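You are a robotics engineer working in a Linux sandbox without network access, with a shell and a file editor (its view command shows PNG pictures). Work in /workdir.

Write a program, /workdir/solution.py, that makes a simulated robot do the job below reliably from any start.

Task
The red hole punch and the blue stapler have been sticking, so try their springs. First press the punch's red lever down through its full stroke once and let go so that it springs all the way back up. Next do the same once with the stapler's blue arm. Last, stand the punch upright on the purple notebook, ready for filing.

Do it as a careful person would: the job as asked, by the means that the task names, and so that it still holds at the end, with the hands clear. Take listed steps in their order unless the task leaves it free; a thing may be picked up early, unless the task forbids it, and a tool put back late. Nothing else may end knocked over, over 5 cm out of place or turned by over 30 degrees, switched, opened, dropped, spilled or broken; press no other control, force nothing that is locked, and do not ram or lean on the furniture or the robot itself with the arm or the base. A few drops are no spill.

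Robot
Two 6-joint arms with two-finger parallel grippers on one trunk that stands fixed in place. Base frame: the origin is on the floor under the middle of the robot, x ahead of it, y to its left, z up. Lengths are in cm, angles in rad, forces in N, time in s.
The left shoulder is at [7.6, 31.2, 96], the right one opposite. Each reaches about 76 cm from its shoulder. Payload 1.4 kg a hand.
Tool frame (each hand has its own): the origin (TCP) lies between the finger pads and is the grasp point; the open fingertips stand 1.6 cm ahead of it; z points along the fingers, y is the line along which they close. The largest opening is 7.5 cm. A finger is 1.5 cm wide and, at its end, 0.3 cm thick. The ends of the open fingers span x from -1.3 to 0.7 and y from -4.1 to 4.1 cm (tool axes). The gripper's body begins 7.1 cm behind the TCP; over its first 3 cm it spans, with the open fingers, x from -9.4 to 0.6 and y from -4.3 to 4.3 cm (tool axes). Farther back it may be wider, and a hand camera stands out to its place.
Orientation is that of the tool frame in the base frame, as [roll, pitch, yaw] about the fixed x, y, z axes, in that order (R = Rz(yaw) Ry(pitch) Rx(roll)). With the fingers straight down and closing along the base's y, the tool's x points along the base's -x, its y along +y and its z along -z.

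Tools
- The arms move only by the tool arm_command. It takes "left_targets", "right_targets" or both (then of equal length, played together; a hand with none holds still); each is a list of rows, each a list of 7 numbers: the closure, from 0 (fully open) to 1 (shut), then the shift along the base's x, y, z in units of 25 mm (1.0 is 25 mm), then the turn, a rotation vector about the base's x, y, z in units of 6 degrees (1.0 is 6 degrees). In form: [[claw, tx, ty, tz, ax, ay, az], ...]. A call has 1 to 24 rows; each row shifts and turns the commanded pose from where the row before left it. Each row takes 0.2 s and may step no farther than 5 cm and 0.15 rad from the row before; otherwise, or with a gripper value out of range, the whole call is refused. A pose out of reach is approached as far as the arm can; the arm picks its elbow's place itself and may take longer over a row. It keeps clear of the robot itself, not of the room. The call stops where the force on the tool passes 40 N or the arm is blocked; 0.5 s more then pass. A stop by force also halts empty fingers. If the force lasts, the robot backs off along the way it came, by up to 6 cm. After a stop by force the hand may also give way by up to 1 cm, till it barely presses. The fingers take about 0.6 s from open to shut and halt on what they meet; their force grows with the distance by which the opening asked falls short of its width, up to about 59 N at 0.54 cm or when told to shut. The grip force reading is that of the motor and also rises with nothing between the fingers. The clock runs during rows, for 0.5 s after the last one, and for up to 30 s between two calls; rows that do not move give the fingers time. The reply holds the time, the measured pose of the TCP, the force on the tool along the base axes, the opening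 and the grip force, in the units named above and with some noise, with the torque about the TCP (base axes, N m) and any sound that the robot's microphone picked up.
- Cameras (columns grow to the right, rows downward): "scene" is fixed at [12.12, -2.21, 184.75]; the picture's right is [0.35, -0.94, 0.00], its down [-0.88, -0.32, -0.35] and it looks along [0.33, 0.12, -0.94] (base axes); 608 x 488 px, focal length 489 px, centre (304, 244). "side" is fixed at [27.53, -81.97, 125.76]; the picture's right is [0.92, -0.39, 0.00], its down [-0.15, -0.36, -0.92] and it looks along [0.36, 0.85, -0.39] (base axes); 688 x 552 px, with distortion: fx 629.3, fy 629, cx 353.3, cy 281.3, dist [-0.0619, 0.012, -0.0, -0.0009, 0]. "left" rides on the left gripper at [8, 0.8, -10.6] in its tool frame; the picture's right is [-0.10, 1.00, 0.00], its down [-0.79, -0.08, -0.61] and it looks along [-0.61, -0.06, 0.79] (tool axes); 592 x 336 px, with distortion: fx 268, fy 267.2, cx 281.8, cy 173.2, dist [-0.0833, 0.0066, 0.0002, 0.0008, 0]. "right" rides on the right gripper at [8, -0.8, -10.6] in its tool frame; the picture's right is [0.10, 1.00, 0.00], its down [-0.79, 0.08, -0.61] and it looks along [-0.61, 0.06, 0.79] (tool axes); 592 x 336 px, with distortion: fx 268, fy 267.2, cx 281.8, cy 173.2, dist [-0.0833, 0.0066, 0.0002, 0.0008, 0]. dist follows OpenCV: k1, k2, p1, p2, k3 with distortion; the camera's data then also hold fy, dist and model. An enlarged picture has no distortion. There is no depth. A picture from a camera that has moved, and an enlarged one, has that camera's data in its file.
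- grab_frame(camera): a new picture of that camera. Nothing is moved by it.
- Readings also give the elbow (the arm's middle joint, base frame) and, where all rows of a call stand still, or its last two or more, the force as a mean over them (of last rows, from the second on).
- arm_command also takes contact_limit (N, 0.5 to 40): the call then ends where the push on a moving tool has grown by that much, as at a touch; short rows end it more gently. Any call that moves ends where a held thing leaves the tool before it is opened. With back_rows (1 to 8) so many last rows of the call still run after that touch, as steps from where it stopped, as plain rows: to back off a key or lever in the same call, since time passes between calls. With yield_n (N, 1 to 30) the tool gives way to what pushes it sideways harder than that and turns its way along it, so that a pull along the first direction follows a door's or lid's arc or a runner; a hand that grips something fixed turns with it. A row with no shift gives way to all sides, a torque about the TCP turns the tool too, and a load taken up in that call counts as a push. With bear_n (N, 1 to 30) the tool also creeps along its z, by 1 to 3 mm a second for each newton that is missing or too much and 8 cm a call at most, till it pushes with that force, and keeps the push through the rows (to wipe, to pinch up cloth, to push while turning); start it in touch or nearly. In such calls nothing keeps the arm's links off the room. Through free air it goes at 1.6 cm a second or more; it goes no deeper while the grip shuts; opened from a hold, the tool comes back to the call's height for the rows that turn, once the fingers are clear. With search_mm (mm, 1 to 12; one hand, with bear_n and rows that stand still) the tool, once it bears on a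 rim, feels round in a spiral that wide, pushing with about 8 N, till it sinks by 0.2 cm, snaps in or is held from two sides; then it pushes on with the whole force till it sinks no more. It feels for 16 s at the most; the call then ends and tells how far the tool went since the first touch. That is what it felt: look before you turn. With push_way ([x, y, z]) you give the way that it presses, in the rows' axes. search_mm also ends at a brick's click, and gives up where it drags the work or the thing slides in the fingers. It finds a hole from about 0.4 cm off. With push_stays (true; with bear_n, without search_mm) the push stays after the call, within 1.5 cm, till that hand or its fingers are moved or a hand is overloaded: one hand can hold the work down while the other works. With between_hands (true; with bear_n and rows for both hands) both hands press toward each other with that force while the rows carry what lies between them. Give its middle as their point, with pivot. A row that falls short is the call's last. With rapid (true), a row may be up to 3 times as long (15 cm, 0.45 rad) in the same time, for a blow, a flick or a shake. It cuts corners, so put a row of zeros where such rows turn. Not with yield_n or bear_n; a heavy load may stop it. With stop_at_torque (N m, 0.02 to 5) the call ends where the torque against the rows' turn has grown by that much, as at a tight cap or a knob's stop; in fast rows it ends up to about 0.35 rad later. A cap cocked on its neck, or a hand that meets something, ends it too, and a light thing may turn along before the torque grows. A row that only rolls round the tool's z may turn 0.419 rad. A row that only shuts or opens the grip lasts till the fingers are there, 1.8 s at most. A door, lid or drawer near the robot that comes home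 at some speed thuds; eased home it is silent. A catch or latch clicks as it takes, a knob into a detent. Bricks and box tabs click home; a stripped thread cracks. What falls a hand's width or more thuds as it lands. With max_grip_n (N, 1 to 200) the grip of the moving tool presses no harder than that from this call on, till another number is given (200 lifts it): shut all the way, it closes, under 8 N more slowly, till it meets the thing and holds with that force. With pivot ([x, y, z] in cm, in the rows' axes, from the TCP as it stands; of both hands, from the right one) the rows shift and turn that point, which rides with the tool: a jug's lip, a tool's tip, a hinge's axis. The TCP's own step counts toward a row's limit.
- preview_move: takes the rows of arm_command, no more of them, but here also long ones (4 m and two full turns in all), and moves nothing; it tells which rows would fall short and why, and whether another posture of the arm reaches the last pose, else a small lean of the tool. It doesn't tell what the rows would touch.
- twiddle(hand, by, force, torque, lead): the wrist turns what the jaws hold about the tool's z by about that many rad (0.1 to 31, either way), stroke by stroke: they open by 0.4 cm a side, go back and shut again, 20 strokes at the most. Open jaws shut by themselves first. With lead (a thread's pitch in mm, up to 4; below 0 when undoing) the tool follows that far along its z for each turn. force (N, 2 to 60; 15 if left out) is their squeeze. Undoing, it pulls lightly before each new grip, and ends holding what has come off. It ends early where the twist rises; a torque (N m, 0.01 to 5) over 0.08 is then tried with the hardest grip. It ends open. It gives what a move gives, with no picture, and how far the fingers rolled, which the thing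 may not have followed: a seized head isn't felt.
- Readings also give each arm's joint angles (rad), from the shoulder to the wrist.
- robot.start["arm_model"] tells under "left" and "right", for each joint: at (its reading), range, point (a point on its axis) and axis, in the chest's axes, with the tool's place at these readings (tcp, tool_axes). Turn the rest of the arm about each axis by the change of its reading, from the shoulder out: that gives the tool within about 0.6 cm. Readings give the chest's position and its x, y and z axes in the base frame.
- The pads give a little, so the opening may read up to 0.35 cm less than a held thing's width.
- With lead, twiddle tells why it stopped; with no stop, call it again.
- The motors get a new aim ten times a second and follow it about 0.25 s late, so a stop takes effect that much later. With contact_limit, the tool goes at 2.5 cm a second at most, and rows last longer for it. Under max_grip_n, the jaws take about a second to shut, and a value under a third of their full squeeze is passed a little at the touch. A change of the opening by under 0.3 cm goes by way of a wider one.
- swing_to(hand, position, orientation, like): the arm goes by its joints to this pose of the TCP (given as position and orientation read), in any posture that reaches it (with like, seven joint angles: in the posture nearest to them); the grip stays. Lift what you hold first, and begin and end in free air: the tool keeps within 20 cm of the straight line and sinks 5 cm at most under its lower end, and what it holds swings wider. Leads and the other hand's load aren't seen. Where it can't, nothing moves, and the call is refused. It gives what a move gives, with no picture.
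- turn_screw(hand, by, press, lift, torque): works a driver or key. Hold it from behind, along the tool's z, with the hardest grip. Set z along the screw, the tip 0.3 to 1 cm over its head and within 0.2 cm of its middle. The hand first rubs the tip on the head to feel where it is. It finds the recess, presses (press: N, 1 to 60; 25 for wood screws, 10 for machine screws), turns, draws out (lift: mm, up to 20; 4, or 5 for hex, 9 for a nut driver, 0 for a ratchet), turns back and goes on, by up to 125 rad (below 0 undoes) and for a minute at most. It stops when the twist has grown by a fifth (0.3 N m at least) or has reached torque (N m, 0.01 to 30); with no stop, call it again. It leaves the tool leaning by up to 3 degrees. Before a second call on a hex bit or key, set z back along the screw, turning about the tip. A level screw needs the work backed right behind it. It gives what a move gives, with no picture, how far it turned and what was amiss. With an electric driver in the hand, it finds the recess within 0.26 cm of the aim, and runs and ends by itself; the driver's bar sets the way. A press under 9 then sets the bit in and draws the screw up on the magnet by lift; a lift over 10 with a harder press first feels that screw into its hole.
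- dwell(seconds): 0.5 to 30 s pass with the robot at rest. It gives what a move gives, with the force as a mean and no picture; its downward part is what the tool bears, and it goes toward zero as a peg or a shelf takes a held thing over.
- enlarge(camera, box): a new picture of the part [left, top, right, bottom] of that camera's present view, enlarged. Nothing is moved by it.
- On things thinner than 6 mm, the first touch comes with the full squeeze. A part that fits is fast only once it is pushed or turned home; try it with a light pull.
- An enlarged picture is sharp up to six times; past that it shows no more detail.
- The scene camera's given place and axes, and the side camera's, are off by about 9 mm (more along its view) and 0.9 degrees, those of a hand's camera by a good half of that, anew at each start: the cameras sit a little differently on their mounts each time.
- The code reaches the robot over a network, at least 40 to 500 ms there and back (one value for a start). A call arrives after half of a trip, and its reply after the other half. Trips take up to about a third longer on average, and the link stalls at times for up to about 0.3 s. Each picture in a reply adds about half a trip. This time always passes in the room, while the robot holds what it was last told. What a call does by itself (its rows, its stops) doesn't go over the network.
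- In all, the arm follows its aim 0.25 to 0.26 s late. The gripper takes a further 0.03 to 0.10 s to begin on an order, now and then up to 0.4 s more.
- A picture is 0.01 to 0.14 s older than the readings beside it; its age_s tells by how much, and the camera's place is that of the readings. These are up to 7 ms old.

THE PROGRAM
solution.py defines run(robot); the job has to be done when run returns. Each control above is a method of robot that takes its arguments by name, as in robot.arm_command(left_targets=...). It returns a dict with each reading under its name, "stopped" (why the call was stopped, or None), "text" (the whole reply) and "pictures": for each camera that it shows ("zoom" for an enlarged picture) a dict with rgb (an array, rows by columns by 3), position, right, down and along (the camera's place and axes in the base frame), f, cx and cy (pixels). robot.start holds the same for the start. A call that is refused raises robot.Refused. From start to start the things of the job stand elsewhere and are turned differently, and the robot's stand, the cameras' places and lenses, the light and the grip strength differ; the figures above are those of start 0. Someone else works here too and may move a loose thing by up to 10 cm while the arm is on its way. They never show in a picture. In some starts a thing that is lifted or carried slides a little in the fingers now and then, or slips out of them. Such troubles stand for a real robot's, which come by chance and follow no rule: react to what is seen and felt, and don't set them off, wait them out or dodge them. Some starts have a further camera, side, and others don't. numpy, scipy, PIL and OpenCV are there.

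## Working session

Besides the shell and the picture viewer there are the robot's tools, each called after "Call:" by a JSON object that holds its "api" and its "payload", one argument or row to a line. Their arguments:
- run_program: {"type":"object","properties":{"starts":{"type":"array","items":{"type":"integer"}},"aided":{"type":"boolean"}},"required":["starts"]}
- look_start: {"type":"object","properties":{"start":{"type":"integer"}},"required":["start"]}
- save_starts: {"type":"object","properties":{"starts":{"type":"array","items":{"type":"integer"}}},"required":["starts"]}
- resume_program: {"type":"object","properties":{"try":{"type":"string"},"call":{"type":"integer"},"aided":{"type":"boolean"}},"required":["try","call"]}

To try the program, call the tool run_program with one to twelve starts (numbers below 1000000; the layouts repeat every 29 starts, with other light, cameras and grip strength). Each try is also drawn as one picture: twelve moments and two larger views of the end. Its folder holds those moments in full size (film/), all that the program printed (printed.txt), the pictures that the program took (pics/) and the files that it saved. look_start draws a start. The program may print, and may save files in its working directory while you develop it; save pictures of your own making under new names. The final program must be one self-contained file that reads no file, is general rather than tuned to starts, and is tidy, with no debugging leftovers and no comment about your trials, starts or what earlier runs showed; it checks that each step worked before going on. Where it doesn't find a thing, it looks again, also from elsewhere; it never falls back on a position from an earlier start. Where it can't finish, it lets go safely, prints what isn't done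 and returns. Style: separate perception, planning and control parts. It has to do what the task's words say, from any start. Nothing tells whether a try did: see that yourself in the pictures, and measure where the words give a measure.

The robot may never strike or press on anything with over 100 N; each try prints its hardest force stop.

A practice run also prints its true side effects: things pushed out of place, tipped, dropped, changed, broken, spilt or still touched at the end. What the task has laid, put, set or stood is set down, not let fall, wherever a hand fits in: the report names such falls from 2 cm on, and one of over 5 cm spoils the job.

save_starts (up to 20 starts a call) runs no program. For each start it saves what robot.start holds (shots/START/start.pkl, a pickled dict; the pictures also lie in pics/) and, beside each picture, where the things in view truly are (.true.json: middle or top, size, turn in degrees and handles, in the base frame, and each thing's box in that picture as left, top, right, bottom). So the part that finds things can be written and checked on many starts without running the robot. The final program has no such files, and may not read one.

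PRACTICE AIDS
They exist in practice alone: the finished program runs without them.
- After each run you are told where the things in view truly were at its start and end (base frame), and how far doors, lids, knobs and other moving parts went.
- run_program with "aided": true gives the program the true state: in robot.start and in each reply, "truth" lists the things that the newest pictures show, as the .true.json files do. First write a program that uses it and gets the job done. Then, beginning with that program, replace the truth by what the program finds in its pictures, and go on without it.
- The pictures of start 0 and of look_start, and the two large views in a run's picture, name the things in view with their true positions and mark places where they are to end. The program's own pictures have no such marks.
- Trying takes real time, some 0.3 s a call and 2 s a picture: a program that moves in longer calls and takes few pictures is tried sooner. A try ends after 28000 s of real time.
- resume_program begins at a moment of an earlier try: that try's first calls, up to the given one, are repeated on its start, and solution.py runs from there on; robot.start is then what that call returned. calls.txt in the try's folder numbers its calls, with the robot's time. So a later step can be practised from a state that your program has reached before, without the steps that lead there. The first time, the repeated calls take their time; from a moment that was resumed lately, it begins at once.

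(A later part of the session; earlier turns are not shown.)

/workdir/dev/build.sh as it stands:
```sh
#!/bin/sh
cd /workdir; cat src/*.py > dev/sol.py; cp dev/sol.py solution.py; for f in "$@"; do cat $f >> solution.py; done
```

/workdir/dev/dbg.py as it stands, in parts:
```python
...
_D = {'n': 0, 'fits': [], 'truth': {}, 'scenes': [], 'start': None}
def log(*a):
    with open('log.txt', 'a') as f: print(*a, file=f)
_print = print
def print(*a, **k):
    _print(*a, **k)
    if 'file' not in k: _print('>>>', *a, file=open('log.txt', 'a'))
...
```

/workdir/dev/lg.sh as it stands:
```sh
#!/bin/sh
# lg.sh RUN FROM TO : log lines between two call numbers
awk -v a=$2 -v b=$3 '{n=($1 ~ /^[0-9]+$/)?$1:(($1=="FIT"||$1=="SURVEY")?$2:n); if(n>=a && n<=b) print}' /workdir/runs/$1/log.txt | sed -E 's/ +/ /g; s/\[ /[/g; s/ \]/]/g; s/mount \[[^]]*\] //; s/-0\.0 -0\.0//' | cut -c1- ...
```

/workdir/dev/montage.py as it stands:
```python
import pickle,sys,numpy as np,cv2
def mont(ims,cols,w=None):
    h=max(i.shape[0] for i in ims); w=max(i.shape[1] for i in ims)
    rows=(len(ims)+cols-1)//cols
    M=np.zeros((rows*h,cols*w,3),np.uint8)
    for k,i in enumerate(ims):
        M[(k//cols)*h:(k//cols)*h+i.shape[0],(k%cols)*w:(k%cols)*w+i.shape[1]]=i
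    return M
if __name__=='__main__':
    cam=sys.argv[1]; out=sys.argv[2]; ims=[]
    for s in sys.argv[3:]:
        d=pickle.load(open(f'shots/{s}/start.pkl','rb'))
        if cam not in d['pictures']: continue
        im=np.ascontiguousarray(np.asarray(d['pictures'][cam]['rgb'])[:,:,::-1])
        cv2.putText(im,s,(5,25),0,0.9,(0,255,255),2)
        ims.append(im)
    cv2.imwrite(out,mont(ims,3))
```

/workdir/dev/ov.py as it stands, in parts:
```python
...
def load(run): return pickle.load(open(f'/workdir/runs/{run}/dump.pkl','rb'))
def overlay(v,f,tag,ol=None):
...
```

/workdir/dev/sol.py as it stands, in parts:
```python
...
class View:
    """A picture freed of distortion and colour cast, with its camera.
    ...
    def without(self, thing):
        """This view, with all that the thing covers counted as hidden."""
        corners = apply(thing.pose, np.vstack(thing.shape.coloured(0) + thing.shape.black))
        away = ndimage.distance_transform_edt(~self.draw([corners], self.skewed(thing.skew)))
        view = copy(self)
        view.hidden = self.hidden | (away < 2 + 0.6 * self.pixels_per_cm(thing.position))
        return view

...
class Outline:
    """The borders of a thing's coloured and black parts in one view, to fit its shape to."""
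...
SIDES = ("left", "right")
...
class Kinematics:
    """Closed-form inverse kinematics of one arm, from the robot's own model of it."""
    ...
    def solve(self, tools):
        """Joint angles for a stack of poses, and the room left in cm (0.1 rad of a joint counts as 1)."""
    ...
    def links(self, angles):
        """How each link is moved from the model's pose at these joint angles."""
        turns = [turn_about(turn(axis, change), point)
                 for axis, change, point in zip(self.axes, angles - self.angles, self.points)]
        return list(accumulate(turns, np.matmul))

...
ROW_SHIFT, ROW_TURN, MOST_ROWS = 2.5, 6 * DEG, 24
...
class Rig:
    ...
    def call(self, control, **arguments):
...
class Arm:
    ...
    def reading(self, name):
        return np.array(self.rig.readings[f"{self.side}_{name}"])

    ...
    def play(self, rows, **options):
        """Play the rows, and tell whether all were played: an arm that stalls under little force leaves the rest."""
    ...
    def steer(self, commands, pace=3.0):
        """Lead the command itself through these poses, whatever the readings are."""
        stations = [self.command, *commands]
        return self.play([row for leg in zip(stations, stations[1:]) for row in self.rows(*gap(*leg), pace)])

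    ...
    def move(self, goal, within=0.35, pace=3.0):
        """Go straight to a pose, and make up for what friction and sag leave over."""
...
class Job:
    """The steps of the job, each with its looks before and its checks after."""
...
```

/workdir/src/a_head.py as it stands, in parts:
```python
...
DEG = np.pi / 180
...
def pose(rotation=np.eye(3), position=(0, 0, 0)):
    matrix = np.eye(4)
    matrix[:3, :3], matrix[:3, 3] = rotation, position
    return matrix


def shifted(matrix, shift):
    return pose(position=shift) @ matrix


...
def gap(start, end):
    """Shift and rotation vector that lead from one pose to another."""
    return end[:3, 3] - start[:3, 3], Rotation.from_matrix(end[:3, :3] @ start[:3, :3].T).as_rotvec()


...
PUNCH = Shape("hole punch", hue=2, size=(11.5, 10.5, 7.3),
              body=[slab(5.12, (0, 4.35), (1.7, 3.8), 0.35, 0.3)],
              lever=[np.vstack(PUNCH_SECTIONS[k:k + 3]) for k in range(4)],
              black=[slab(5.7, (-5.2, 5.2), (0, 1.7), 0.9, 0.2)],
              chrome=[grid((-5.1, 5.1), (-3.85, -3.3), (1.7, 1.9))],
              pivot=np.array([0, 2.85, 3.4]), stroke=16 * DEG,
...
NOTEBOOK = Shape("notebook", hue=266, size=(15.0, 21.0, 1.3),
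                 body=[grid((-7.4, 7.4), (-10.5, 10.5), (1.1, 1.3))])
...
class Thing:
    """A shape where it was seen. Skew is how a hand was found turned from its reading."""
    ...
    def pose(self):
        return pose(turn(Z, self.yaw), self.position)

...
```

View /workdir/dev/m1.png

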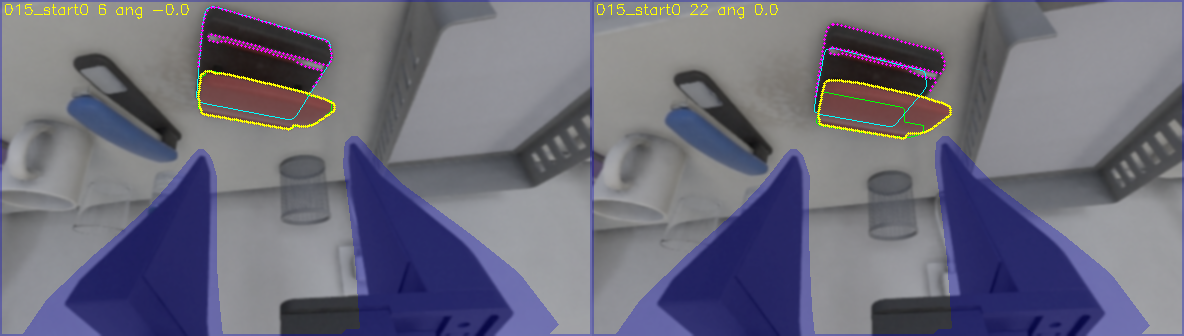

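```bash
cd /workdir && python3 dev/ov.py 015_start3:74,87,91,94 015_start7:16 014_start2:104; cat > dev/t_block3.py <<'EOF'
import sys,re,glob; sys.path.insert(0,'/workdir/dev')
from t_stiff import *
out=[]
for f in sorted(glob.glob('/workdir/runs/01[1-9]*/dump.pkl')):
    run=f.split('/')[-2]
    D=pickle.load(open(f,'rb')); K={s:Kinematics(D['start'],s) for s in SIDES}; cmd={}; last={}
    for n,c,sd,kw,r,st in D['moves']:
        P=pose(Rotation.from_euler('xyz',r['orientation']).as_matrix(),r['position'])
        if c=='swing_to': cmd[sd]=pose(Rotation.from_euler('xyz',kw['orientation']).as_matrix(),kw['position'])
        elif sd in cmd:
            rows=kw[sd+'_targets']; tot=len(rows); still=sum(not np.any(x[1:]) for x in rows)
            for row in rows:
                row=np.array(row); C=cmd[sd]; cmd[sd]=pose(Rotation.from_rotvec(row[4:]*6*DEG).as_matrix()@C[:3,:3],C[:3,3]+row[1:4]*2.5)
            ref=last[sd] if st else P
            q=K[sd].solve(ref[None])[0][0]; qc,room=K[sd].solve(cmd[sd][None]); e=(qc[0]-q)/DEG; s,ro=gap(ref,cmd[sd])
            moved=np.linalg.norm(P[:3,3]-last[sd][:3,3])
            line=f"{run} {n} e {e.round(1)} |d| {np.linalg.norm(s):.1f} rot {np.linalg.norm(ro)/DEG:.1f} rows {tot} still {still} moved {moved:.1f} w {r['gripper_width']}"
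            if st and 'blocked' in st: print('STOP',line)
            elif not st and still>=2 and moved<.4: out.append((np.linalg.norm(s),np.abs(e).max(),line))
        if st: cmd.pop(sd,None)
        last[sd]=P
for k in (0,1):
    for o in sorted(out,key=lambda o:-o[k])[:6]: print('ok',o[2])
EOF
python3 dev/t_block3.py
```

```text
Traceback (most recent call last):
  File "/workdir/dev/t_block3.py", line 7, in <module>
    for n,c,sd,kw,r,st in D['moves']:
                          ~^^^^^^^^^
KeyError: 'moves'
```

View /workdir/dev/m1.png

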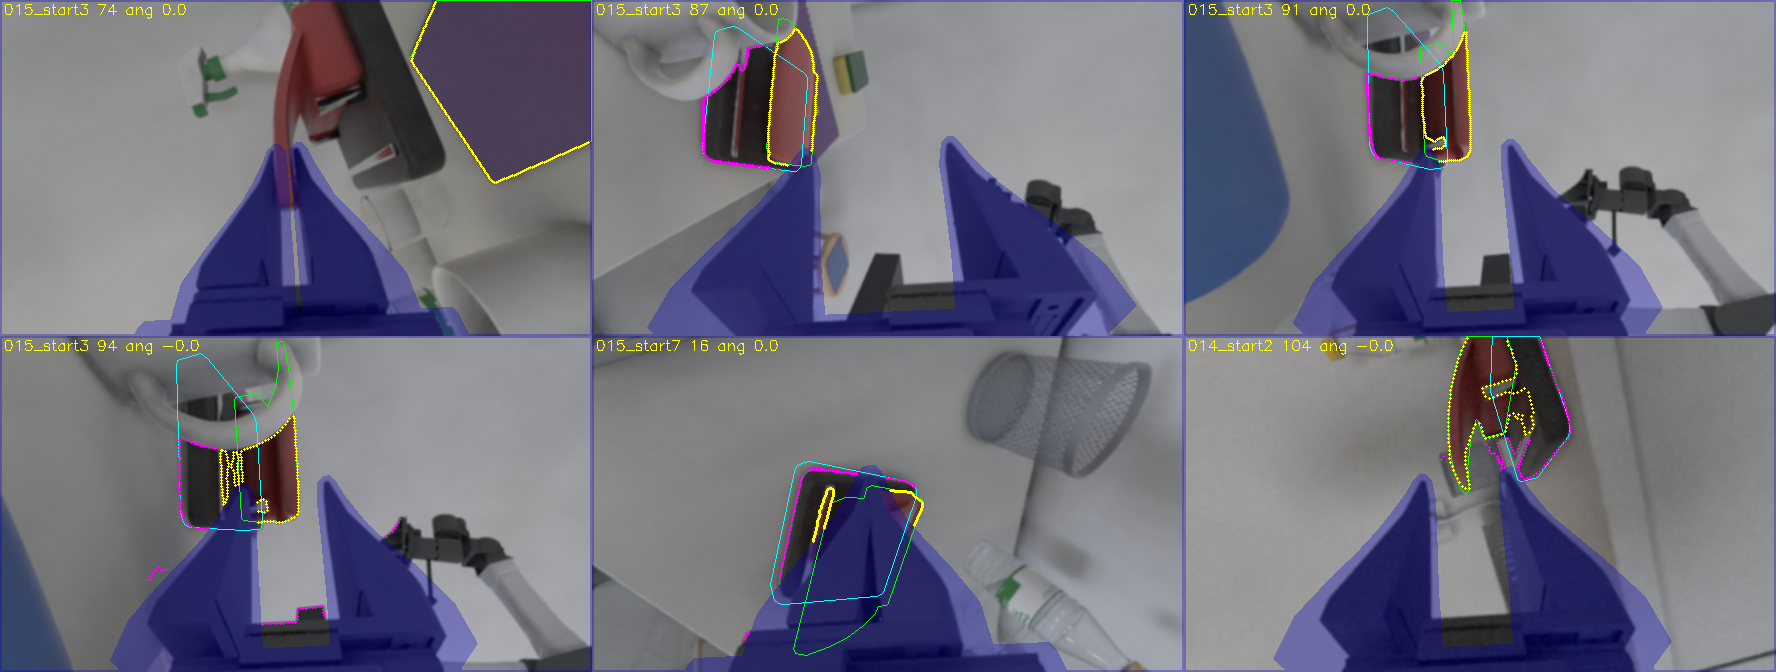

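```bash
cd /workdir && sed -i "s/01\[1-9\]/01[2-9]/" dev/t_block3.py && python3 dev/t_block3.py; for r in 5 6 7 1; do echo == $r; sh dev/lg.sh 015_start$r 0 400 170 | grep -A16 "FIT.*notebook" | grep -v "swing\|SURVEY\|>>>" | cut -c1-150 | head -14; done
```

```text
STOP 012_start12 100 e [  4.2   8.2   6.6 -26.   11.2  -1.2] |d| 4.3 rot 13.2 rows 5 still 0 moved 10.6 w 0.92
STOP 013_start2 25 e [ 0.3  2.6  5.8  7.   0.  -2.1] |d| 10.5 rot 15.6 rows 3 still 2 moved 2.1 w 0.0
STOP 013_start2 68 e [-0.   5.6  3.4  7.1 -0.5  0.1] |d| 10.7 rot 16.1 rows 3 still 2 moved 1.6 w 0.0
STOP 014_start2 26 e [ 0.7  8.2  4.   7.5  2.4 -1.2] |d| 14.1 rot 19.9 rows 1 still 0 moved 2.3 w 0.0
STOP 015_start3 76 e [ 0.2  0.2 -0.8 -8.4 -0.1  1.5] |d| 4.0 rot 9.1 rows 3 still 2 moved 3.9 w 0.91
ok 013_start2 23 e [ 0.2  2.3  2.9  9.7  0.1 -2.1] |d| 8.8 rot 15.0 rows 3 still 2 moved 0.1 w 0.0
ok 013_start2 22 e [ 0.1  2.2  2.   8.9  0.3 -1.9] |d| 7.6 rot 13.1 rows 3 still 2 moved 0.2 w 0.0
ok 013_start2 21 e [ 0.1  1.5  2.3  6.4  0.4 -1.3] |d| 6.2 rot 10.4 rows 3 still 2 moved 0.2 w 0.0
ok 013_start2 108 e [ 0.3  5.4  2.6 -3.8 -1.1  0.1] |d| 5.6 rot 4.4 rows 3 still 2 moved 0.1 w 0.0
ok 012_start12 20 e [ 0.2  5.6  3.  -4.6 -1.5  0.2] |d| 5.4 rot 4.3 rows 3 still 2 moved 0.1 w 0.0
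ok 014_start2 120 e [ 0.3 -0.7 -1.2 -7.   0.5  1.2] |d| 5.0 rot 9.2 rows 3 still 2 moved 0.2 w 0.9
ok 013_start2 23 e [ 0.2  2.3  2.9  9.7  0.1 -2.1] |d| 8.8 rot 15.0 rows 3 still 2 moved 0.1 w 0.0
ok 013_start2 22 e [ 0.1  2.2  2.   8.9  0.3 -1.9] |d| 7.6 rot 13.1 rows 3 still 2 moved 0.2 w 0.0
ok 013_start2 175 e [ 0.2 -1.1 -0.3 -7.4  0.5  1.1] |d| 4.9 rot 9.1 rows 3 still 2 moved 0.3 w 0.9
ok 014_start2 120 e [ 0.3 -0.7 -1.2 -7.   0.5  1.2] |d| 5.0 rot 9.2 rows 3 still 2 moved 0.2 w 0.9
ok 015_start5 84 e [-0.  -1.  -1.1 -6.8 -0.6  0.8] |d| 4.8 rot 8.8 rows 3 still 2 moved 0.2 w 0.88
ok 014_start2 125 e [ 0.2 -0.8 -1.1 -6.7  0.4  1.1] |d| 4.9 rot 8.9 rows 3 still 2 moved 0.1 w 0.9
== 5
FIT 78 notebook [59.99 -11. 79.04] yaw 101.0 ang 0.0 skew [4.72 1.26 0.78] m 0.55 c 85 d [-1.11 5.2 -0.93] ERR [-1.01 5.8 -0.96] 180.0
FIT 78 notebook [54.45 -14.21 80.] yaw 73.1 ang -0.0 skew [-0.76 5.54 4.08] m 0.42 c 107 d [0.35 8.99 0.03] ERR [-6.55 2.59 -0.] 152.1
FIT 78 notebook [54.42 -12.56 80.01] yaw 69.3 ang -0.0 skew [2.09 5.51 4.1] m 0.42 c 102 d [0.32 3.64 0.04] ERR [-6.58 4.24 0.01] 148.3
FIT 78 notebook [57.34 -8.47 80.12] yaw 95.9 ang -0.0 skew [9.22 3.96 1.67] m 0.56 c 81 d [3.24 0.73 0.15] ERR [-3.66 8.33 0.12] 174.9
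FIT 78 notebook [83.5 -18.14 80.09] yaw 171.7 ang 0.0 skew [9.62 -19.62 -7.72] m 0.78 c 116 d [22.4 5.06 0.12] ERR [22.5 -1.34 0.09] -109.3
FIT 78 notebook [59.88 -7.83 79.86] yaw 93.8 ang -0.0 skew [10.7 -0.26 1.23] m 0.53 c 90 d [-1.22 8.37 -0.11] ERR [-1.12 8.97 -0.14] 172.8
FIT 78 notebook [68.33 -3.01 79.35] yaw 76.9 ang -0.0 skew [21.62 -7.31 4.41] m 0.66 c 94 d [7.23 6.19 -0.61] ERR [7.33 13.79 -0.65] 155.9
FIT 78 notebook [83.9 -17.63 79.88] yaw 171.0 ang 0.0 skew [10.14 -19.45 -7.06] m 0.78 c 101 d [15.8 5.58 -0.09] ERR [22.9 -0.83 -0.12] -110.0
FIT 78 notebook [84.6 -12.26 80.21] yaw 19.6 ang -0.0 skew [9.39 -18.32 8.78] m 0.77 c 109 d [16.5 3.94 0.24] ERR [23.6 4.54 0.21] 98.6
FIT 78 notebook [84.56 -10.8 80.11] yaw 21.7 ang 0.0 skew [10.17 -17.95 11.5] m 0.77 c 108 d [16.46 -1.6 0.14] ERR [23.56 6. 0.11] 100.7
 79 l [-0.31 -0.15 -7.44] -> [58.04 -12.35 93.04] F [0.1 0.6 -0.1] w 0.88 sl3 P[61.4, -16.6, 87.6] y169 t3 (far_down -3 side -2)  
 80 l [0. 0. -0.8] -> [58.04 -12.31 92.37] F [-0.5 0.4 -0.8] w 0.88 sl3 P[61.4, -16.6, 86.9] y169 t3 (far_down -3 side -2)  
 81 l [0. 0. -0.8] -> [57.98 -12.33 91.49] F [-2.9 2.2 -0.1] w 0.88 sl3 P[61.3, -16.5, 86.0] y169 t3 (far_down -1 side -2)  
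 82 l [0. 0. -0.8] -> [57.93 -12.27 90.5] F [-3.7 2.7 -0.3] w 0.88 sl3 P[61.2, -16.5, 85.0] y169 t3 (far_down -3 side -2)  
== 6
FIT 77 notebook [59.47 -24.9 79.6] yaw 86.0 ang -0.0 skew [2.38 -1.57 0.04] m 0.97 c 61 d [0.21 -0.98 -0.36] ERR [-0.13 -0.2 -0.4] 1.0
 78 r [0.02 -1.48 -7.76] -> [55.14 -23.83 92.77] F [0.4 0.5 -1.4] w 0.9 sl16 P[57.9, -24.8, 88.2] y-81 t2 (far_down -0 side -2)  
 79 r [0. 0. -0.8] -> [55.15 -23.83 92.15] F [-0.1 1. -0.5] w 0.9 sl16 P[57.9, -24.8, 87.5] y-81 t2 (far_down 1 side -2)  
 80 r [0. 0. -0.8] -> [55.09 -23.88 91.41] F [-0. 1.1 -0.2] w 0.9 sl16 P[57.9, -24.8, 86.8] y-81 t2 (far_down -0 side -2)  
 81 r [0. 0. -0.8] -> [55.11 -23.87 90.72] F [-0.6 1.2 -0.] w 0.9 sl16 P[57.9, -24.8, 86.1] y-81 t2 (far_down 1 side -2)  
 82 r [0. 0. -0.8] -> [55.08 -23.88 89.81] F [-0. 1.1 -0.7] w 0.92 sl16 P[57.9, -24.9, 85.2] y-81 t2 (far_down -0 side -2)  
 83 r [0. 0. -0.8] -> [55.1 -23.87 89.07] F [-0.1 1.2 -0.8] w 0.92 sl16 P[57.9, -24.9, 84.5] y-81 t2 (far_down -0 side -2)  
 84 r [0. 0. -0.8] -> [55.07 -23.91 88.21] F [-1.1 0.7 -0.9] w 0.92 sl16 P[57.9, -24.9, 83.6] y-81 t2 (far_down -0 side -2)  
 85 r [0. 0. -0.8] -> [55.12 -23.89 88.] F [-3.4 -0.6 1.4] w 0.92 sl15 P[58.0, -24.9, 83.5] y-81 t3 (far_down -0 side -2)  
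 86 r [0. 0. -0.8] -> [55.18 -23.9 87.82] F [-3.5 -0. 3.3] w 0.92 sl14 P[58.1, -24.9, 83.4] y-81 t2 (far_down -1 side -2) 0.9 -0.0 
 87 r [-0.56 -0.02 -1.75] -> [55.18 -23.83 87.61] F [-3.9 -1.2 3.9] w 0.92 sl14 P[58.1, -24.9, 83.3] y-81 t1 (far_down -0 side -1) 1.3 -0.0 
 88 r [0. 0. 0.] -> [55.11 -23.76 87.24] F [-2.1 -0.5 2.9] w 4.25 sl14 P[58.1, -24.9, 83.2] y-81 t0  
 89 r [-6.01 2.24 2.3] -> [49.42 -21.71 89.1] F [2.9 0.8 -4.] w 4.25 sl14 P[58.1, -24.9, 83.2] y-81 t0  
 90 r [0. 0. 7.4] -> [48.9 -21.63 96.21] F [0.2 -1.1 -3.1] w 4.25 sl15 P[58.1, -24.9, 83.2] y-81 t0  
== 7
FIT 112 notebook [66.64 -27.14 80.26] yaw -179.7 ang 0.0 skew [-3.33 1.05 1.21] m 1.00 c 1 d [0.49 -0.4 0.27] ERR [0.64 -0.14 0.26] -179.7
 113 r [-0.82 -0.25 -7.14] -> [61.35 -26.99 94.58] F [-1.3 1.2 -0.2] w 0.94 sl12 P[66.0, -27.0, 89.4] y-110 t2 (far_down -1 side -2)  
 114 r [0.28 -0.01 -1.18] -> [61.48 -26.85 93.1] F [-5.5 -1.3 -0.4] w 0.94 sl12 P[66.0, -26.9, 87.9] y-110 t1 (far_down 0 side -1)  
 115 r [0. 0. -0.8] -> [61.57 -26.92 92.55] F [-1.5 0.2 -0.6] w 0.94 sl12 P[66.2, -26.9, 87.4] y-110 t2 (far_down -1 side -2)  
 116 r [0. 0. -0.8] -> [61.58 -26.92 91.85] F [-2.2 -0. -0.1] w 0.94 sl12 P[66.2, -26.9, 86.7] y-110 t2 (far_down 0 side -2)  
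 117 r [0. 0. -0.8] -> [61.63 -26.9 91.14] F [0. 0.2 0.] w 0.94 sl12 P[66.3, -26.9, 86.0] y-110 t2 (far_down -1 side -2)  
 118 r [0. 0. -0.8] -> [61.65 -26.92 90.36] F [-0.7 0.5 -0.4] w 0.94 sl12 P[66.3, -26.9, 85.2] y-110 t2 (far_down -1 side -2)  
 119 r [0. 0. -0.8] -> [61.63 -26.91 89.61] F [-0.1 0.4 -0.6] w 0.94 sl12 P[66.3, -26.9, 84.5] y-110 t2 (far_down -1 side -2)  
 120 r [0. 0. -0.8] -> [61.64 -26.92 88.85] F [-0.8 0.4 0.2] w 0.94 sl12 P[66.3, -26.9, 83.8] y-110 t2 (far_down -1 side -2)  
 121 r [0. 0. -0.8] -> [61.64 -26.92 88.5] F [-2. 0.2 0.3] w 0.94 sl11 P[66.4, -27.0, 83.5] y-110 t2 (far_down -3 side -2)  
 122 r [0. 0. -0.8] -> [61.72 -26.96 88.46] F [-4.2 -0.5 2.1] w 0.94 sl10 P[66.5, -27.0, 83.6] y-110 t3 (far_down -3 side -2)  
 123 r [0. 0. -0.8] -> [61.78 -26.99 88.24] F [-6.2 -0.7 3.4] w 0.94 sl9 P[66.7, -27.1, 83.6] y-110 t3 (far_down -5 side -2) 1.6 -0.0 
 124 r [-0.63 0.02 -2.79] -> [61.83 -26.92 87.89] F [-3.6 -1.9 5.9] w 0.94 sl8 P[66.7, -27.0, 83.5] y-110 t2 (far_down -4 side -2) 2.9 -0.0 
 125 r [0. 0. 0.] -> [61.86 -26.82 87.74] F [-1.3 -0.2 2.] w 4.22 sl8 P[66.7, -26.9, 83.2] y-109 t0  
== 1
FIT 116 notebook [60.83 -21.67 79.96] yaw 173.2 ang 0.0 skew [0.77 -0.04 0.58] m 1.00 c 1 d [0.81 -0.76 -0.07] ERR [0.13 0.13 -0.04] -0.8
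 117 r [0.65 -0.45 -7.76] -> [56.04 -19.35 93.84] F [1.2 1.9 1.5] w 0.9 sl9 P[60.3, -21.8, 89.1] y-71 t2 (far_down -2 side 1)  
 118 r [0.39 0.08 -0.97] -> [56.1 -19.46 92.24] F [-1.3 0.9 -5.1] w 0.9 sl9 P[60.2, -22.0, 87.4] y-70 t1 (far_down 0 side 1)  
 119 r [0. 0. -0.8] -> [56.12 -19.44 91.65] F [-3.5 -0.6 -0.5] w 0.9 sl9 P[60.3, -21.9, 86.8] y-70 t1 (far_down -0 side 1)  
 120 r [0. 0. -0.8] -> [56.17 -19.43 91.03] F [-1.6 -0.1 -0.8] w 0.9 sl9 P[60.4, -21.9, 86.2] y-70 t1 (far_down -1 side 1)  
 121 r [0. 0. -0.8] -> [56.15 -19.47 90.11] F [-3.9 -0.3 -0.4] w 0.9 sl9 P[60.3, -22.0, 85.3] y-70 t1 (far_down -0 side 1)  
 122 r [0. 0. -0.8] -> [56.14 -19.5 89.43] F [-2.3 -0.5 -0.1] w 0.9 sl9 P[60.3, -22.0, 84.6] y-70 t1 (far_down -0 side 1)  
 123 r [0. 0. -0.8] -> [56.08 -19.49 88.71] F [-2.5 -0.5 -0.4] w 0.9 sl9 P[60.3, -22.0, 83.9] y-70 t1 (far_down -0 side 1)  
 124 r [0. 0. -0.8] -> [56.08 -19.49 88.18] F [-2.8 -0.8 0.6] w 0.9 sl9 P[60.3, -22.0, 83.4] y-70 t1 (far_down -0 side 1)  
 125 r [0. 0. -0.8] -> [56.29 -19.46 88.17] F [-4.6 -0.8 2.4] w 0.9 sl8 P[60.7, -21.9, 83.5] y-71 t3 (far_down -4 side 1)  
 126 r [0. 0. -0.8] -> [56.42 -19.42 88.08] F [-4.1 -1.1 3.6] w 0.9 sl7 P[60.9, -21.9, 83.6] y-71 t4 (far_down -4 side 1) 0.5 -0.0 
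 127 r [-0.68 -0.04 -2.59] -> [56.36 -19.29 87.79] F [-0.4 0.1 0.3] w 0.9 sl6 P[60.9, -21.9, 83.5] y-71 t3 (far_down -5 side 1) 2.2 -0.0 
 128 r [0. 0. 0.] -> [56.39 -19.33 87.85] F [-0.1 -0. 0.2] w 4.23 sl6 P[61.0, -21.8, 83.2] y-71 t0  
 129 r [-5.85 2.9 2.37] -> [50.64 -16.49 88.98] F [2.3 1. -2.6] w 4.23 sl7 P[61.0, -21.8, 83.2] y-71 t0  
```

```bash
cd /workdir && cat > dev/res.py <<'EOF'

# ---- resume harness
import re as _re
def resumed(robot, runname, upto):
    D = pickle.load(open(f'/workdir/runs/{runname}/dump.pkl', 'rb'))
    now = dict(robot.start); merged = {**D['start'], **now, 'pictures': D['start']['pictures']}
    class Proxy:
        start = merged
        def __getattr__(self, k): return getattr(robot, k)
    px = Proxy(); px.start = D['start']; job = Job(px); job.rig.readings.update({k: v for k, v in now.items()})
    _D['n'] = upto; _D['start'] = D['start']; _D['truth'].update({t['name']: t for t in now.get('truth', [])})
    for n, c, sd, kw, r, st in D['moves']:
        if n > upto: break
        arm = job.arms[sd]
        job.rig.readings.update({f'{sd}_{k}': v for k, v in r.items()})
        if c == 'swing_to': arm.command = pose(Rotation.from_euler('xyz', kw['orientation']).as_matrix(), kw['position'])
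        else:
            for row in np.array(kw[sd + '_targets']):
                arm.command = pose(Rotation.from_rotvec(row[4:] * ROW_TURN).as_matrix() @ arm.command[:3, :3], arm.command[:3, 3] + row[1:4] * 2.5); arm.closure = row[0]
        if st: arm.command = arm.pose
    return job
def run(robot):
    try: experiment(robot)
    except Exception as e: log(traceback.format_exc()); _print("CRASH", repr(e))
    finally: _D.pop('pic', None); pickle.dump(_D, open('dump.pkl', 'wb'))
EOF
cat > dev/x1.py <<'EOF'
def experiment(robot):
    job = resumed(robot, '015_start3', 73); a = job.arms['left']; K = a.kinematics
    def err(tag, ok):
        q = np.delete(a.reading('joint angles'), 2); qi = K.solve(a.pose[None])[0][0]; qc = K.solve(a.command[None])[0][0]
        log('E', tag, ok, 'q', (q / DEG).round(1), 'e', ((qc - qi) / DEG).round(1), a.pose[:3, 3])
    def wrist(deg, rows, still):
        q = K.solve(a.command[None])[0][0]; q[3] += deg * DEG
        s, r = gap(a.command, K.links(q)[-1] @ K.tool)
        ok = a.play([[1, *(s / rows / ROW_SHIFT), *(r / rows / ROW_TURN)]] * rows + a.rows(np.zeros(3)) * still)
        err(f'w{deg}/{rows}/{still}', ok); return ok
    err('start', 1)
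    for deg, rows, still in [(-1, 1, 0)] * 4 + [(-1, 1, 2)] * 3 + [(0, 1, 8), (8, 4, 0), (-8, 8, 0), (8, 4, 0), (-8, 4, 0), (8, 4, 0), (-8, 2, 0), (8, 4, 0), (-12, 4, 2)]:
        if not wrist(deg, rows, still):
            a.move(shifted(a.pose, (100 - a.pose[2, 3]) * Z), within=1.5); err('raised', 1); break
EOF
sh dev/build.sh dev/dbg.py dev/res.py dev/x1.py
```

```text
(no output)
```

Call:
{"api": "resume_program", "payload": {
  "try": "015_start3",
  "call": 73,
  "aided": true
}}

```text
start 3: the program ran to its end; ended at 103 s after 9 calls; force stops 0; side effects: hole punch lever is still touched; picture: runs/016_start3/film.png
truly, at the start (base frame, cm): hole punch lever middle [52.8, 27.8, 85.8], turned to -0.0 degrees (shut 0.0, open 16.0); stapler arm middle [59.1, 10.0, 84.1], turned to -0.0 degrees (shut 0.0, open 9.0); hole punch middle [53.4, 26.9, 81.9], turned -147.0 degrees; notebook middle [57.3, -21.0, 80.6], turned 101.0 degrees; sponge middle [58.7, -40.0, 81.6]; mug middle [60.7, -3.0, 84.7], turned 150.0 degrees; spray bottle middle [76.7, -38.0, 93.5], turned -90.0 degrees; tumbler middle [78.7, -10.0, 84.6], turned 0.0 degrees
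truly, at the end (base frame, cm): hole punch lever middle [56.6, -17.3, 89.0], turned to -0.0 degrees (shut 0.0, open 16.0); stapler arm middle [59.1, 10.0, 84.1], turned to -0.0 degrees (shut 0.0, open 9.0); hole punch middle [55.9, -17.5, 85.1], turned -180.0 degrees; notebook middle [57.3, -21.0, 80.6], turned 101.0 degrees; mug middle [60.7, -3.0, 84.7], turned 150.0 degrees; sponge middle [58.7, -40.0, 81.6]; tumbler middle [78.7, -10.0, 84.6], turned 0.0 degrees; stapler middle [59.0, 10.0, 81.6], turned 0.0 degrees; water bottle middle [78.7, 3.0, 90.6], turned -90.0 degrees; spray bottle middle [76.7, -38.0, 93.5], turned -90.0 degrees; lid middle [78.7, 3.0, 101.0], turned -90.0 degrees
truly, parts that move: hole punch lever turns from 0 (shut) to 16 (open) degrees: -0 at the start, -0 to 16 on the way, -0 at the end; stapler arm turns from 0 (shut) to 9 (open) degrees: -0 at the start, -0 to 9 on the way, -0 at the end; top sideboard drawer slides from 0 (shut) to 308 (open) mm: 0 at the start, 0 to 0 on the way, 0 at the end
CRASH Setback('the left hand did not get where it was sent')
```

```bash
cd /workdir && d=$(ls -d runs/* | tail -1); echo $d; grep -v "^  [0-9]" $d/log.txt | cut -c1-160
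```

```text
runs/016_start3
E start 1 q [ 40.4  45.9  81.6 -30.   86.5  77.9] e [ 0.3 -1.  -1.9 -5.4 -0.2  0.9] [ 53.96 -17.7  100.22]
E w-1/1/0 True q [ 40.4  45.9  81.6 -30.2  86.6  77.9] e [ 0.2 -1.1 -1.8 -6.3 -0.2  0.9] [ 53.95 -17.78 100.26]
E w-1/1/0 True q [ 40.4  45.9  81.6 -31.2  86.6  77.9] e [ 0.2 -1.1 -1.7 -6.4 -0.2  0.9] [ 54.01 -17.82 100.66]
E w-1/1/0 False q [ 40.4  46.8  82.3 -26.4  86.7  77.3] e [0. 0. 0. 0. 0. 0.] [ 53.65 -17.38  97.06]
Traceback (most recent call last):
  File "solution.py", line 1397, in run
    try: experiment(robot)
         ~~~~~~~~~~^^^^^^^
  File "solution.py", line 1413, in experiment
    a.move(shifted(a.pose, (100 - a.pose[2, 3]) * Z), within=1.5); err('raised', 1); break
    ~~~~~~^^^^^^^^^^^^^^^^^^^^^^^^^^^^^^^^^^^^^^^^^^^^^^^^^^^^^^^
  File "solution.py", line 942, in move
    raise Setback(f"the {self.side} hand did not get where it was sent")
<run_path>.Setback: the left hand did not get where it was sent
```

```bash
cd /workdir && grep "^  [0-9]" runs/016_start3/log.txt | sed -E 's/ +/ /g' | cut -c1-200; python3 - <<'EOF'
import pickle,numpy as np
np.set_printoptions(precision=1,suppress=True,linewidth=200)
D=pickle.load(open('/workdir/runs/016_start3/dump.pkl','rb'))
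for n,c,sd,kw,r,st in D['moves']:
    rows=np.array(kw['left_targets']); print(n,len(rows),rows[0,1:4]*2.5,rows[0,4:]*6,np.degrees(r['joint angles'])[[1,3,4]],(st or '')[:16])
EOF
cat runs/016_start3/calls.txt | tail -11
```

```text
 74 l [ 0. -0. 0.41] -> [ 53.95 -17.78 100.26] F [-4. 3.1 -0.1] w 0.91 sl7 P[58.0, -20.2, 93.1] y178 t2 (far_down 0 side 0) -0.0 -0.0 
 75 l [-0. 0. 0.41] -> [ 54.01 -17.82 100.66] F [-6. 5.5 -1.7] w 0.91 sl6 P[58.1, -20.3, 93.5] y178 t1 (far_down 0 side -1) -0.0 -0.0 
 76 l [-0.01 0.01 0.41] -> [ 53.65 -17.38 97.06] F [-0.3 0. -0.4] w 0.91 sl13 P[57.2, -19.4, 89.5] y179 t6 (far_down 5 side 3) -0.0 -0.0 : the arm was blocked; the commanded pose is now the measured 
 77 l [0. 0. 2.94] -> [ 52.83 -16.56 93.02] F [ 0.2 -0.2 -1.6] w 0.91 sl22 P[55.5, -17.8, 85.1] y179 t16 (far_down 12 side 11) -0.0 -0.0 : the arm was blocked; the commanded pose is now the measured 
 78 l [ 0.82 -0.82 6.98] -> [ 53.16 -16.65 93.07] F [ 1. -1.4 -1.6] w 0.91 sl23 P[55.9, -17.8, 85.1] y180 t16 (far_down 13 side 10) -0.0 -0.0 : the arm was blocked; the commanded pose is now the measu
 79 l [ 0.49 -0.73 6.93] -> [ 53.17 -16.63 92.93] F [-0.2 0.9 -0.9] w 0.91 sl23 P[56.0, -17.8, 85.1] y180 t16 (far_down 12 side 10) -0.0 -0.0 : the arm was blocked; the commanded pose is now the measu
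 80 l [ 0.48 -0.75 7.07] -> [ 53.09 -16.49 92.91] F [-0.9 0.7 -0.2] w 0.91 sl23 P[55.9, -17.6, 85.1] y-180 t16 (far_down 12 side 10) -0.0 -0.0 : the arm was blocked; the commanded pose is now the meas
 81 l [ 0.56 -0.89 7.09] -> [ 53.12 -16.48 92.89] F [-1.7 1.4 -1.3] w 0.91 sl23 P[55.9, -17.7, 85.1] y-180 t16 (far_down 12 side 10) -0.0 -0.0 : the arm was blocked; the commanded pose is now the meas
 82 l [ 0.53 -0.9 7.11] -> [ 53.01 -16.39 92.88] F [-0.3 0.3 -0.7] w 0.91 sl23 P[55.9, -17.5, 85.1] y-180 t16 (far_down 12 side 10) -0.0 -0.0 : the arm was blocked; the commanded pose is now the measu
74 1 [ 0.  -0.   0.4] [-0.7 -0.8  0. ] [ 45.9  81.6 -30.2] 
75 1 [-0.   0.   0.4] [-0.7 -0.8  0. ] [ 45.9  81.6 -31.2] 
76 1 [-0.   0.   0.4] [-0.7 -0.8  0. ] [ 46.8  82.3 -26.4] stopped in row 1
77 1 [0.  0.  2.9] [0. 0. 0.] [ 47.5  81.7 -16.7] stopped in row 1
78 3 [ 0.3 -0.3  2.3] [-2.2 -2.4 -0. ] [ 48.   79.9 -14.9] stopped in row 3
79 3 [ 0.2 -0.2  2.3] [-2.5 -2.3 -0. ] [ 48.1  80.3 -15.6] stopped in row 3
80 3 [ 0.2 -0.2  2.4] [-2.5 -2.3 -0.1] [ 47.8  80.9 -15.7] stopped in row 3
81 3 [ 0.2 -0.3  2.4] [-2.5 -2.3 -0.2] [ 47.8  80.7 -15.5] stopped in row 3
82 3 [ 0.2 -0.3  2.4] [-2.5 -2.4 -0.2] [ 47.5  81.2 -15.7] stopped in row 3
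72 87.0 s arm_command
73 88.9 s arm_command
74 90.1 s arm_command
75 91.1 s arm_command
76 92.4 s arm_command
77 93.8 s arm_command
78 95.5 s arm_command
79 97.2 s arm_command
80 98.9 s arm_command
81 100.8 s arm_command
82 102.6 s arm_command
```

```bash
cd /workdir && cat > dev/x1.py <<'EOF'
def experiment(robot):
    job = resumed(robot, '015_start3', 73); a = job.arms['left']; K = a.kinematics
    base = shifted(a.command, 6 * Z); a.steer([base])
    def err(ok):
        qi = K.solve(a.pose[None])[0][0]; qc = K.solve(a.command[None])[0][0]
        return f"{'' if ok else 'BLOCK'}q{qi[3]/DEG:.1f}e{(qc-qi)[3]/DEG:.1f}"
    def wrist(deg, rows, still):
        q = K.solve(a.command[None])[0][0]; q[3] += deg * DEG
        s, r = gap(a.command, K.links(q)[-1] @ K.tool)
        return a.play([[1, *(s / rows / ROW_SHIFT), *(r / rows / ROW_TURN)]] * rows + a.rows(np.zeros(3)) * still)
    for test in ([(0, 1, 8)], [(-1, 1, 0), (-1, 1, 0), (0, 1, 8), (0, 1, 8)], [(-.3, 1, 0)] * 14, [(-3, 1, 0)] * 3, [(-6, 6, 2)] * 2, [(-10, 3, 0)], [(-1, 1, 2)] * 6):
        out = [err(1)]
        for t in test:
            ok = wrist(*t); out.append(err(ok))
            if not ok: break
        log('T', test[0], *out)
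        for _ in range(3):
            if a.steer([shifted(base, 6 * Z), base]) and wrist(2, 1, 0): break
            log('recovery blocked')
EOF
sh dev/build.sh dev/dbg.py dev/res.py dev/x1.py
```

```text
(no output)
```

Call:
{"api": "resume_program", "payload": {
  "try": "015_start3",
  "call": 73
}}

```text
start 3: the program ran to its end; ended at 157 s after 35 calls; force stops 0; side effects: hole punch lever is still touched; hole punch does not stay where it was left; picture: runs/017_start3/film.png
truly, at the start (base frame, cm): hole punch lever middle [52.8, 27.8, 85.8], turned to -0.0 degrees (shut 0.0, open 16.0); stapler arm middle [59.1, 10.0, 84.1], turned to -0.0 degrees (shut 0.0, open 9.0); hole punch middle [53.4, 26.9, 81.9], turned -147.0 degrees; notebook middle [57.3, -21.0, 80.6], turned 101.0 degrees; sponge middle [58.7, -40.0, 81.6]; mug middle [60.7, -3.0, 84.7], turned 150.0 degrees; spray bottle middle [76.7, -38.0, 93.5], turned -90.0 degrees; tumbler middle [78.7, -10.0, 84.6], turned 0.0 degrees
truly, at the end (base frame, cm): hole punch lever middle [58.7, -20.4, 100.6], turned to -0.0 degrees (shut 0.0, open 16.0); stapler arm middle [59.1, 10.0, 84.1], turned to -0.0 degrees (shut 0.0, open 9.0); hole punch middle [58.5, -21.2, 96.6], turned 179.0 degrees; notebook middle [57.3, -21.0, 80.6], turned 101.0 degrees; mug middle [60.7, -3.0, 84.7], turned 150.0 degrees; spray bottle trigger middle [76.7, -34.3, 102.5], turned to -0.0 degrees (shut 0.0, open 20.0); sponge middle [58.7, -40.0, 81.6]; tumbler middle [78.7, -10.0, 84.6], turned 0.0 degrees; lid middle [78.7, 3.0, 101.0], turned -90.0 degrees; spray bottle middle [76.7, -38.0, 93.5], turned -90.0 degrees; water bottle middle [78.7, 3.0, 90.6], turned -90.0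 degrees; stapler middle [59.0, 10.0, 81.6], turned 0.0 degrees
truly, parts that move: hole punch lever turns from 0 (shut) to 16 (open) degrees: -0 at the start, -0 to -0 on the way, -0 at the end; stapler arm turns from 0 (shut) to 9 (open) degrees: -0 at the start, -0 to -0 on the way, -0 at the end; spray bottle trigger turns from 0 (shut) to 20 (open) degrees: -0 at the start, -0 to -0 on the way, -0 at the end
```

```bash
cd /workdir && d=$(ls -d runs/* | tail -1); echo $d; grep -v "^  [0-9]" $d/log.txt | cut -c1-260
```

```text
runs/017_start3
T (0, 1, 8) q-13.4e0.0 q-13.5e0.0
recovery blocked
recovery blocked
recovery blocked
T (-1, 1, 0) q-16.4e0.0 q-17.0e-0.3 q-17.8e-0.6 BLOCKq-12.2e0.0
recovery blocked
recovery blocked
recovery blocked
T (-0.3, 1, 0) q-16.9e0.0 BLOCKq-11.5e0.0
recovery blocked
T (-3, 1, 0) q-22.0e-0.2 BLOCKq-17.7e0.0
recovery blocked
recovery blocked
recovery blocked
T (-6, 6, 2) q-16.3e0.0 q-21.0e-1.3 q-26.5e-1.8
recovery blocked
recovery blocked
recovery blocked
T (-10, 3, 0) q-16.9e0.0 q-25.0e-1.9
T (-1, 1, 2) q-21.2e-1.0 BLOCKq-15.6e0.0
recovery blocked
recovery blocked
recovery blocked
```

```bash
cd /workdir && python3 - <<'EOF'
import pickle,numpy as np
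np.set_printoptions(precision=1,suppress=True,linewidth=200)
D=pickle.load(open('/workdir/runs/017_start3/dump.pkl','rb'))
T={int(l.split()[0]):float(l.split()[1]) for l in open('/workdir/runs/017_start3/calls.txt') if l.split() and l.split()[0].isdigit()}
for n,c,sd,kw,r,st in D['moves']:
    rows=np.array(kw['left_targets']); print(n,len(rows),'dz',round(rows[:,3].sum()*2.5,1),'last',round(rows[-1,3]*2.5,1),'rot',round(np.linalg.norm(rows[:,4:].sum(0))*6,1),np.degrees(r['joint angles'])[[1,3,4]],'z',r['position'][2],'dt',round(T[n]-T[n-1]-.2*len(rows),1),(st or '')[11:17])
print(D['moves'][0][5]); print({k:v for k,v in D['moves'][0][4].items()})
EOF
```

```text
74 2 dz 6.0 last 3.0 rot 0.0 [ 44.9  75.3 -13.5] z 99.79 dt 1.5 row 2 
75 9 dz 0.0 last 0.0 rot 0.0 [ 45.   75.3 -13.5] z 99.72 dt 0.7 
76 8 dz 11.4 last -3.0 rot 17.5 [ 45.1  69.6 -15.1] z 104.95 dt 1.1 row 8 
77 7 dz 6.2 last -3.0 rot 10.5 [ 45.1  70.8 -16.1] z 104.33 dt 1.1 row 7 
78 7 dz 6.9 last -3.0 rot 10.7 [ 44.9  71.2 -16.5] z 104.33 dt 1.1 row 7 
79 1 dz 0.4 last 0.4 rot 1.0 [ 44.9  71.3 -17. ] z 104.48 dt 0.7 
80 1 dz 0.4 last 0.4 rot 1.0 [ 45.1  71.4 -17.8] z 104.52 dt 0.6 
81 9 dz 0.0 last 0.0 rot 0.0 [ 45.9  72.2 -12.3] z 100.66 dt 1.1 row 9 
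82 8 dz 10.5 last -3.0 rot 16.7 [ 44.6  69.  -21.4] z 108.72 dt 0.7 
83 1 dz -0.8 last -0.8 rot 2.0 [ 45.7  70.1 -15.2] z 103.83 dt 1.2 row 1 
84 7 dz 7.4 last -3.0 rot 11.5 [ 45.4  70.2 -15.8] z 104.44 dt 1.2 row 7 
85 7 dz 6.7 last -3.0 rot 10.6 [ 45.2  71.6 -17. ] z 103.93 dt 1.1 row 7 
86 1 dz 0.1 last 0.1 rot 0.3 [ 46.1  72.2 -11.5] z 100.08 dt 1.1 row 1 
87 8 dz 11.1 last -3.0 rot 17.7 [ 46.2  68.9 -15.1] z 104.26 dt 1.1 row 8 
88 7 dz 6.9 last -3.0 rot 10.9 [ 43.6  70.4 -22.7] z 109.13 dt 0.7 
89 1 dz -0.8 last -0.8 rot 2.0 [ 43.6  70.7 -22. ] z 108.66 dt 0.6 
90 1 dz 1.2 last 1.2 rot 3.0 [ 44.6  71.4 -17.8] z 105.17 dt 1.1 row 1 
91 7 dz 6.0 last -3.0 rot 9.0 [ 44.7  71.8 -16.4] z 104.09 dt 1.2 row 7 
92 7 dz 7.1 last -3.0 rot 11.0 [ 44.1  69.9 -22. ] z 108.79 dt 0.6 
93 1 dz -0.8 last -0.8 rot 2.0 [ 45.2  71.1 -16. ] z 103.98 dt 1.1 row 1 
94 7 dz 7.2 last -3.0 rot 11.1 [ 45.5  70.9 -16.3] z 103.97 dt 1.2 row 7 
95 8 dz 2.5 last 0.0 rot 6.0 [ 46.2  71.  -21.1] z 104.98 dt 0.6 
96 8 dz 2.5 last 0.0 rot 6.0 [ 47.1  69.5 -26.4] z 107.29 dt 0.6 
97 5 dz 2.3 last -3.0 rot 1.6 [ 44.7  70.9 -16.2] z 104.79 dt 1.1 row 5 
98 7 dz 6.4 last -3.0 rot 10.3 [ 44.9  70.8 -16.4] z 104.7 dt 1.2 row 7 
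99 7 dz 6.5 last -3.0 rot 10.1 [ 44.9  71.2 -17. ] z 104.63 dt 1.1 row 7 
100 3 dz 4.1 last 1.4 rot 10.0 [ 46.3  70.4 -25. ] z 107.0 dt 0.6 
101 5 dz 2.4 last -3.0 rot 1.2 [ 44.6  69.9 -21.7] z 108.07 dt 0.7 
102 1 dz -0.8 last -0.8 rot 2.0 [ 44.3  70.5 -21.2] z 107.69 dt 0.6 
103 3 dz 0.4 last 0.0 rot 1.0 [ 45.4  71.1 -15.7] z 103.65 dt 1.2 row 3 
104 7 dz 7.5 last -3.0 rot 11.6 [ 45.2  70.4 -15.7] z 104.39 dt 1.1 row 7 
105 7 dz 6.8 last -3.0 rot 10.7 [ 44.7  69.3 -21.9] z 108.53 dt 0.6 
106 1 dz -0.8 last -0.8 rot 2.0 [ 45.6  70.6 -15.7] z 103.8 dt 1.1 row 1 
107 7 dz 7.4 last -3.0 rot 11.2 [ 44.   69.5 -21.9] z 109.07 dt 0.7 
108 1 dz -0.8 last -0.8 rot 2.0 [ 45.1  70.8 -15.6] z 104.15 dt 1.1 row 1 
stopped in row 2 (left hand): the arm was blocked; the commanded pose is now the measured one
{'position': [53.89, -17.59, 99.79], 'orientation': [-1.868, 0.194, -2.396], 'wrist_force': [0.3, -0.8, -0.4], 'torque': [-0.06, 0.04, 0.0], 'gripper_width': 0.91, 'finger_force': 58.5, 'joint angles': [0.703, 0.784, 0.0, 1.314, -0.236, 1.51, 1.351], 'elbow': [21.72, 16.59, 114.7], "joints allow a turn about the tool's z of": [3.316, -0.698]}
```

```bash
cd /workdir
sh dev/lg.sh 015_start5 77 78 200 | head -4; python3 - <<'EOF'
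import sys; sys.path.insert(0,'dev')
from ov import *
D=load('015_start5'); v=View(*D['views'][78]); fs=[f for f in D['fits'] if f['n']==78]
ld=Thing(PUNCH,*fs[0]['found']); v2=v.without(ld); g=Thing(NOTEBOOK,*fs[1]['guess']); ol=Outline(v2,NOTEBOOK,g.position)
a=overlay(v,ld,'held'); b=overlay(v2,g,'guess',ol)
cv2.imwrite('dev/m1.png',mont([a,b],2))
EOF
```

```text
 77 l [0.52 -9.03 0.36] -> [58.37 -12.27 100.35] F [-9. 6. -2.3] w 0.88 sl2 P[61.8, -16.6, 94.9] y170 t4 (far_down -2 side -3)  
FIT 78 hole punch [61.45 -16.35 93.96] yaw 166.4 ang -0.0 skew [7.16 -0.56 2.07] m 0.94 c 25 d [0.07 -0.28 0.26] ERR [-0.35 0.25 1.46] -3.6
FIT 78 notebook [59.99 -11. 79.04] yaw 101.0 ang 0.0 skew [4.72 1.26 0.78] m 0.55 c 85 d [-1.11 5.2 -0.93] ERR [-1.01 5.8 -0.96] 180.0
FIT 78 notebook [54.45 -14.21 80.] yaw 73.1 ang -0.0 skew [-0.76 5.54 4.08] m 0.42 c 107 d [0.35 8.99 0.03] ERR [-6.55 2.59 -0.] 152.1
```

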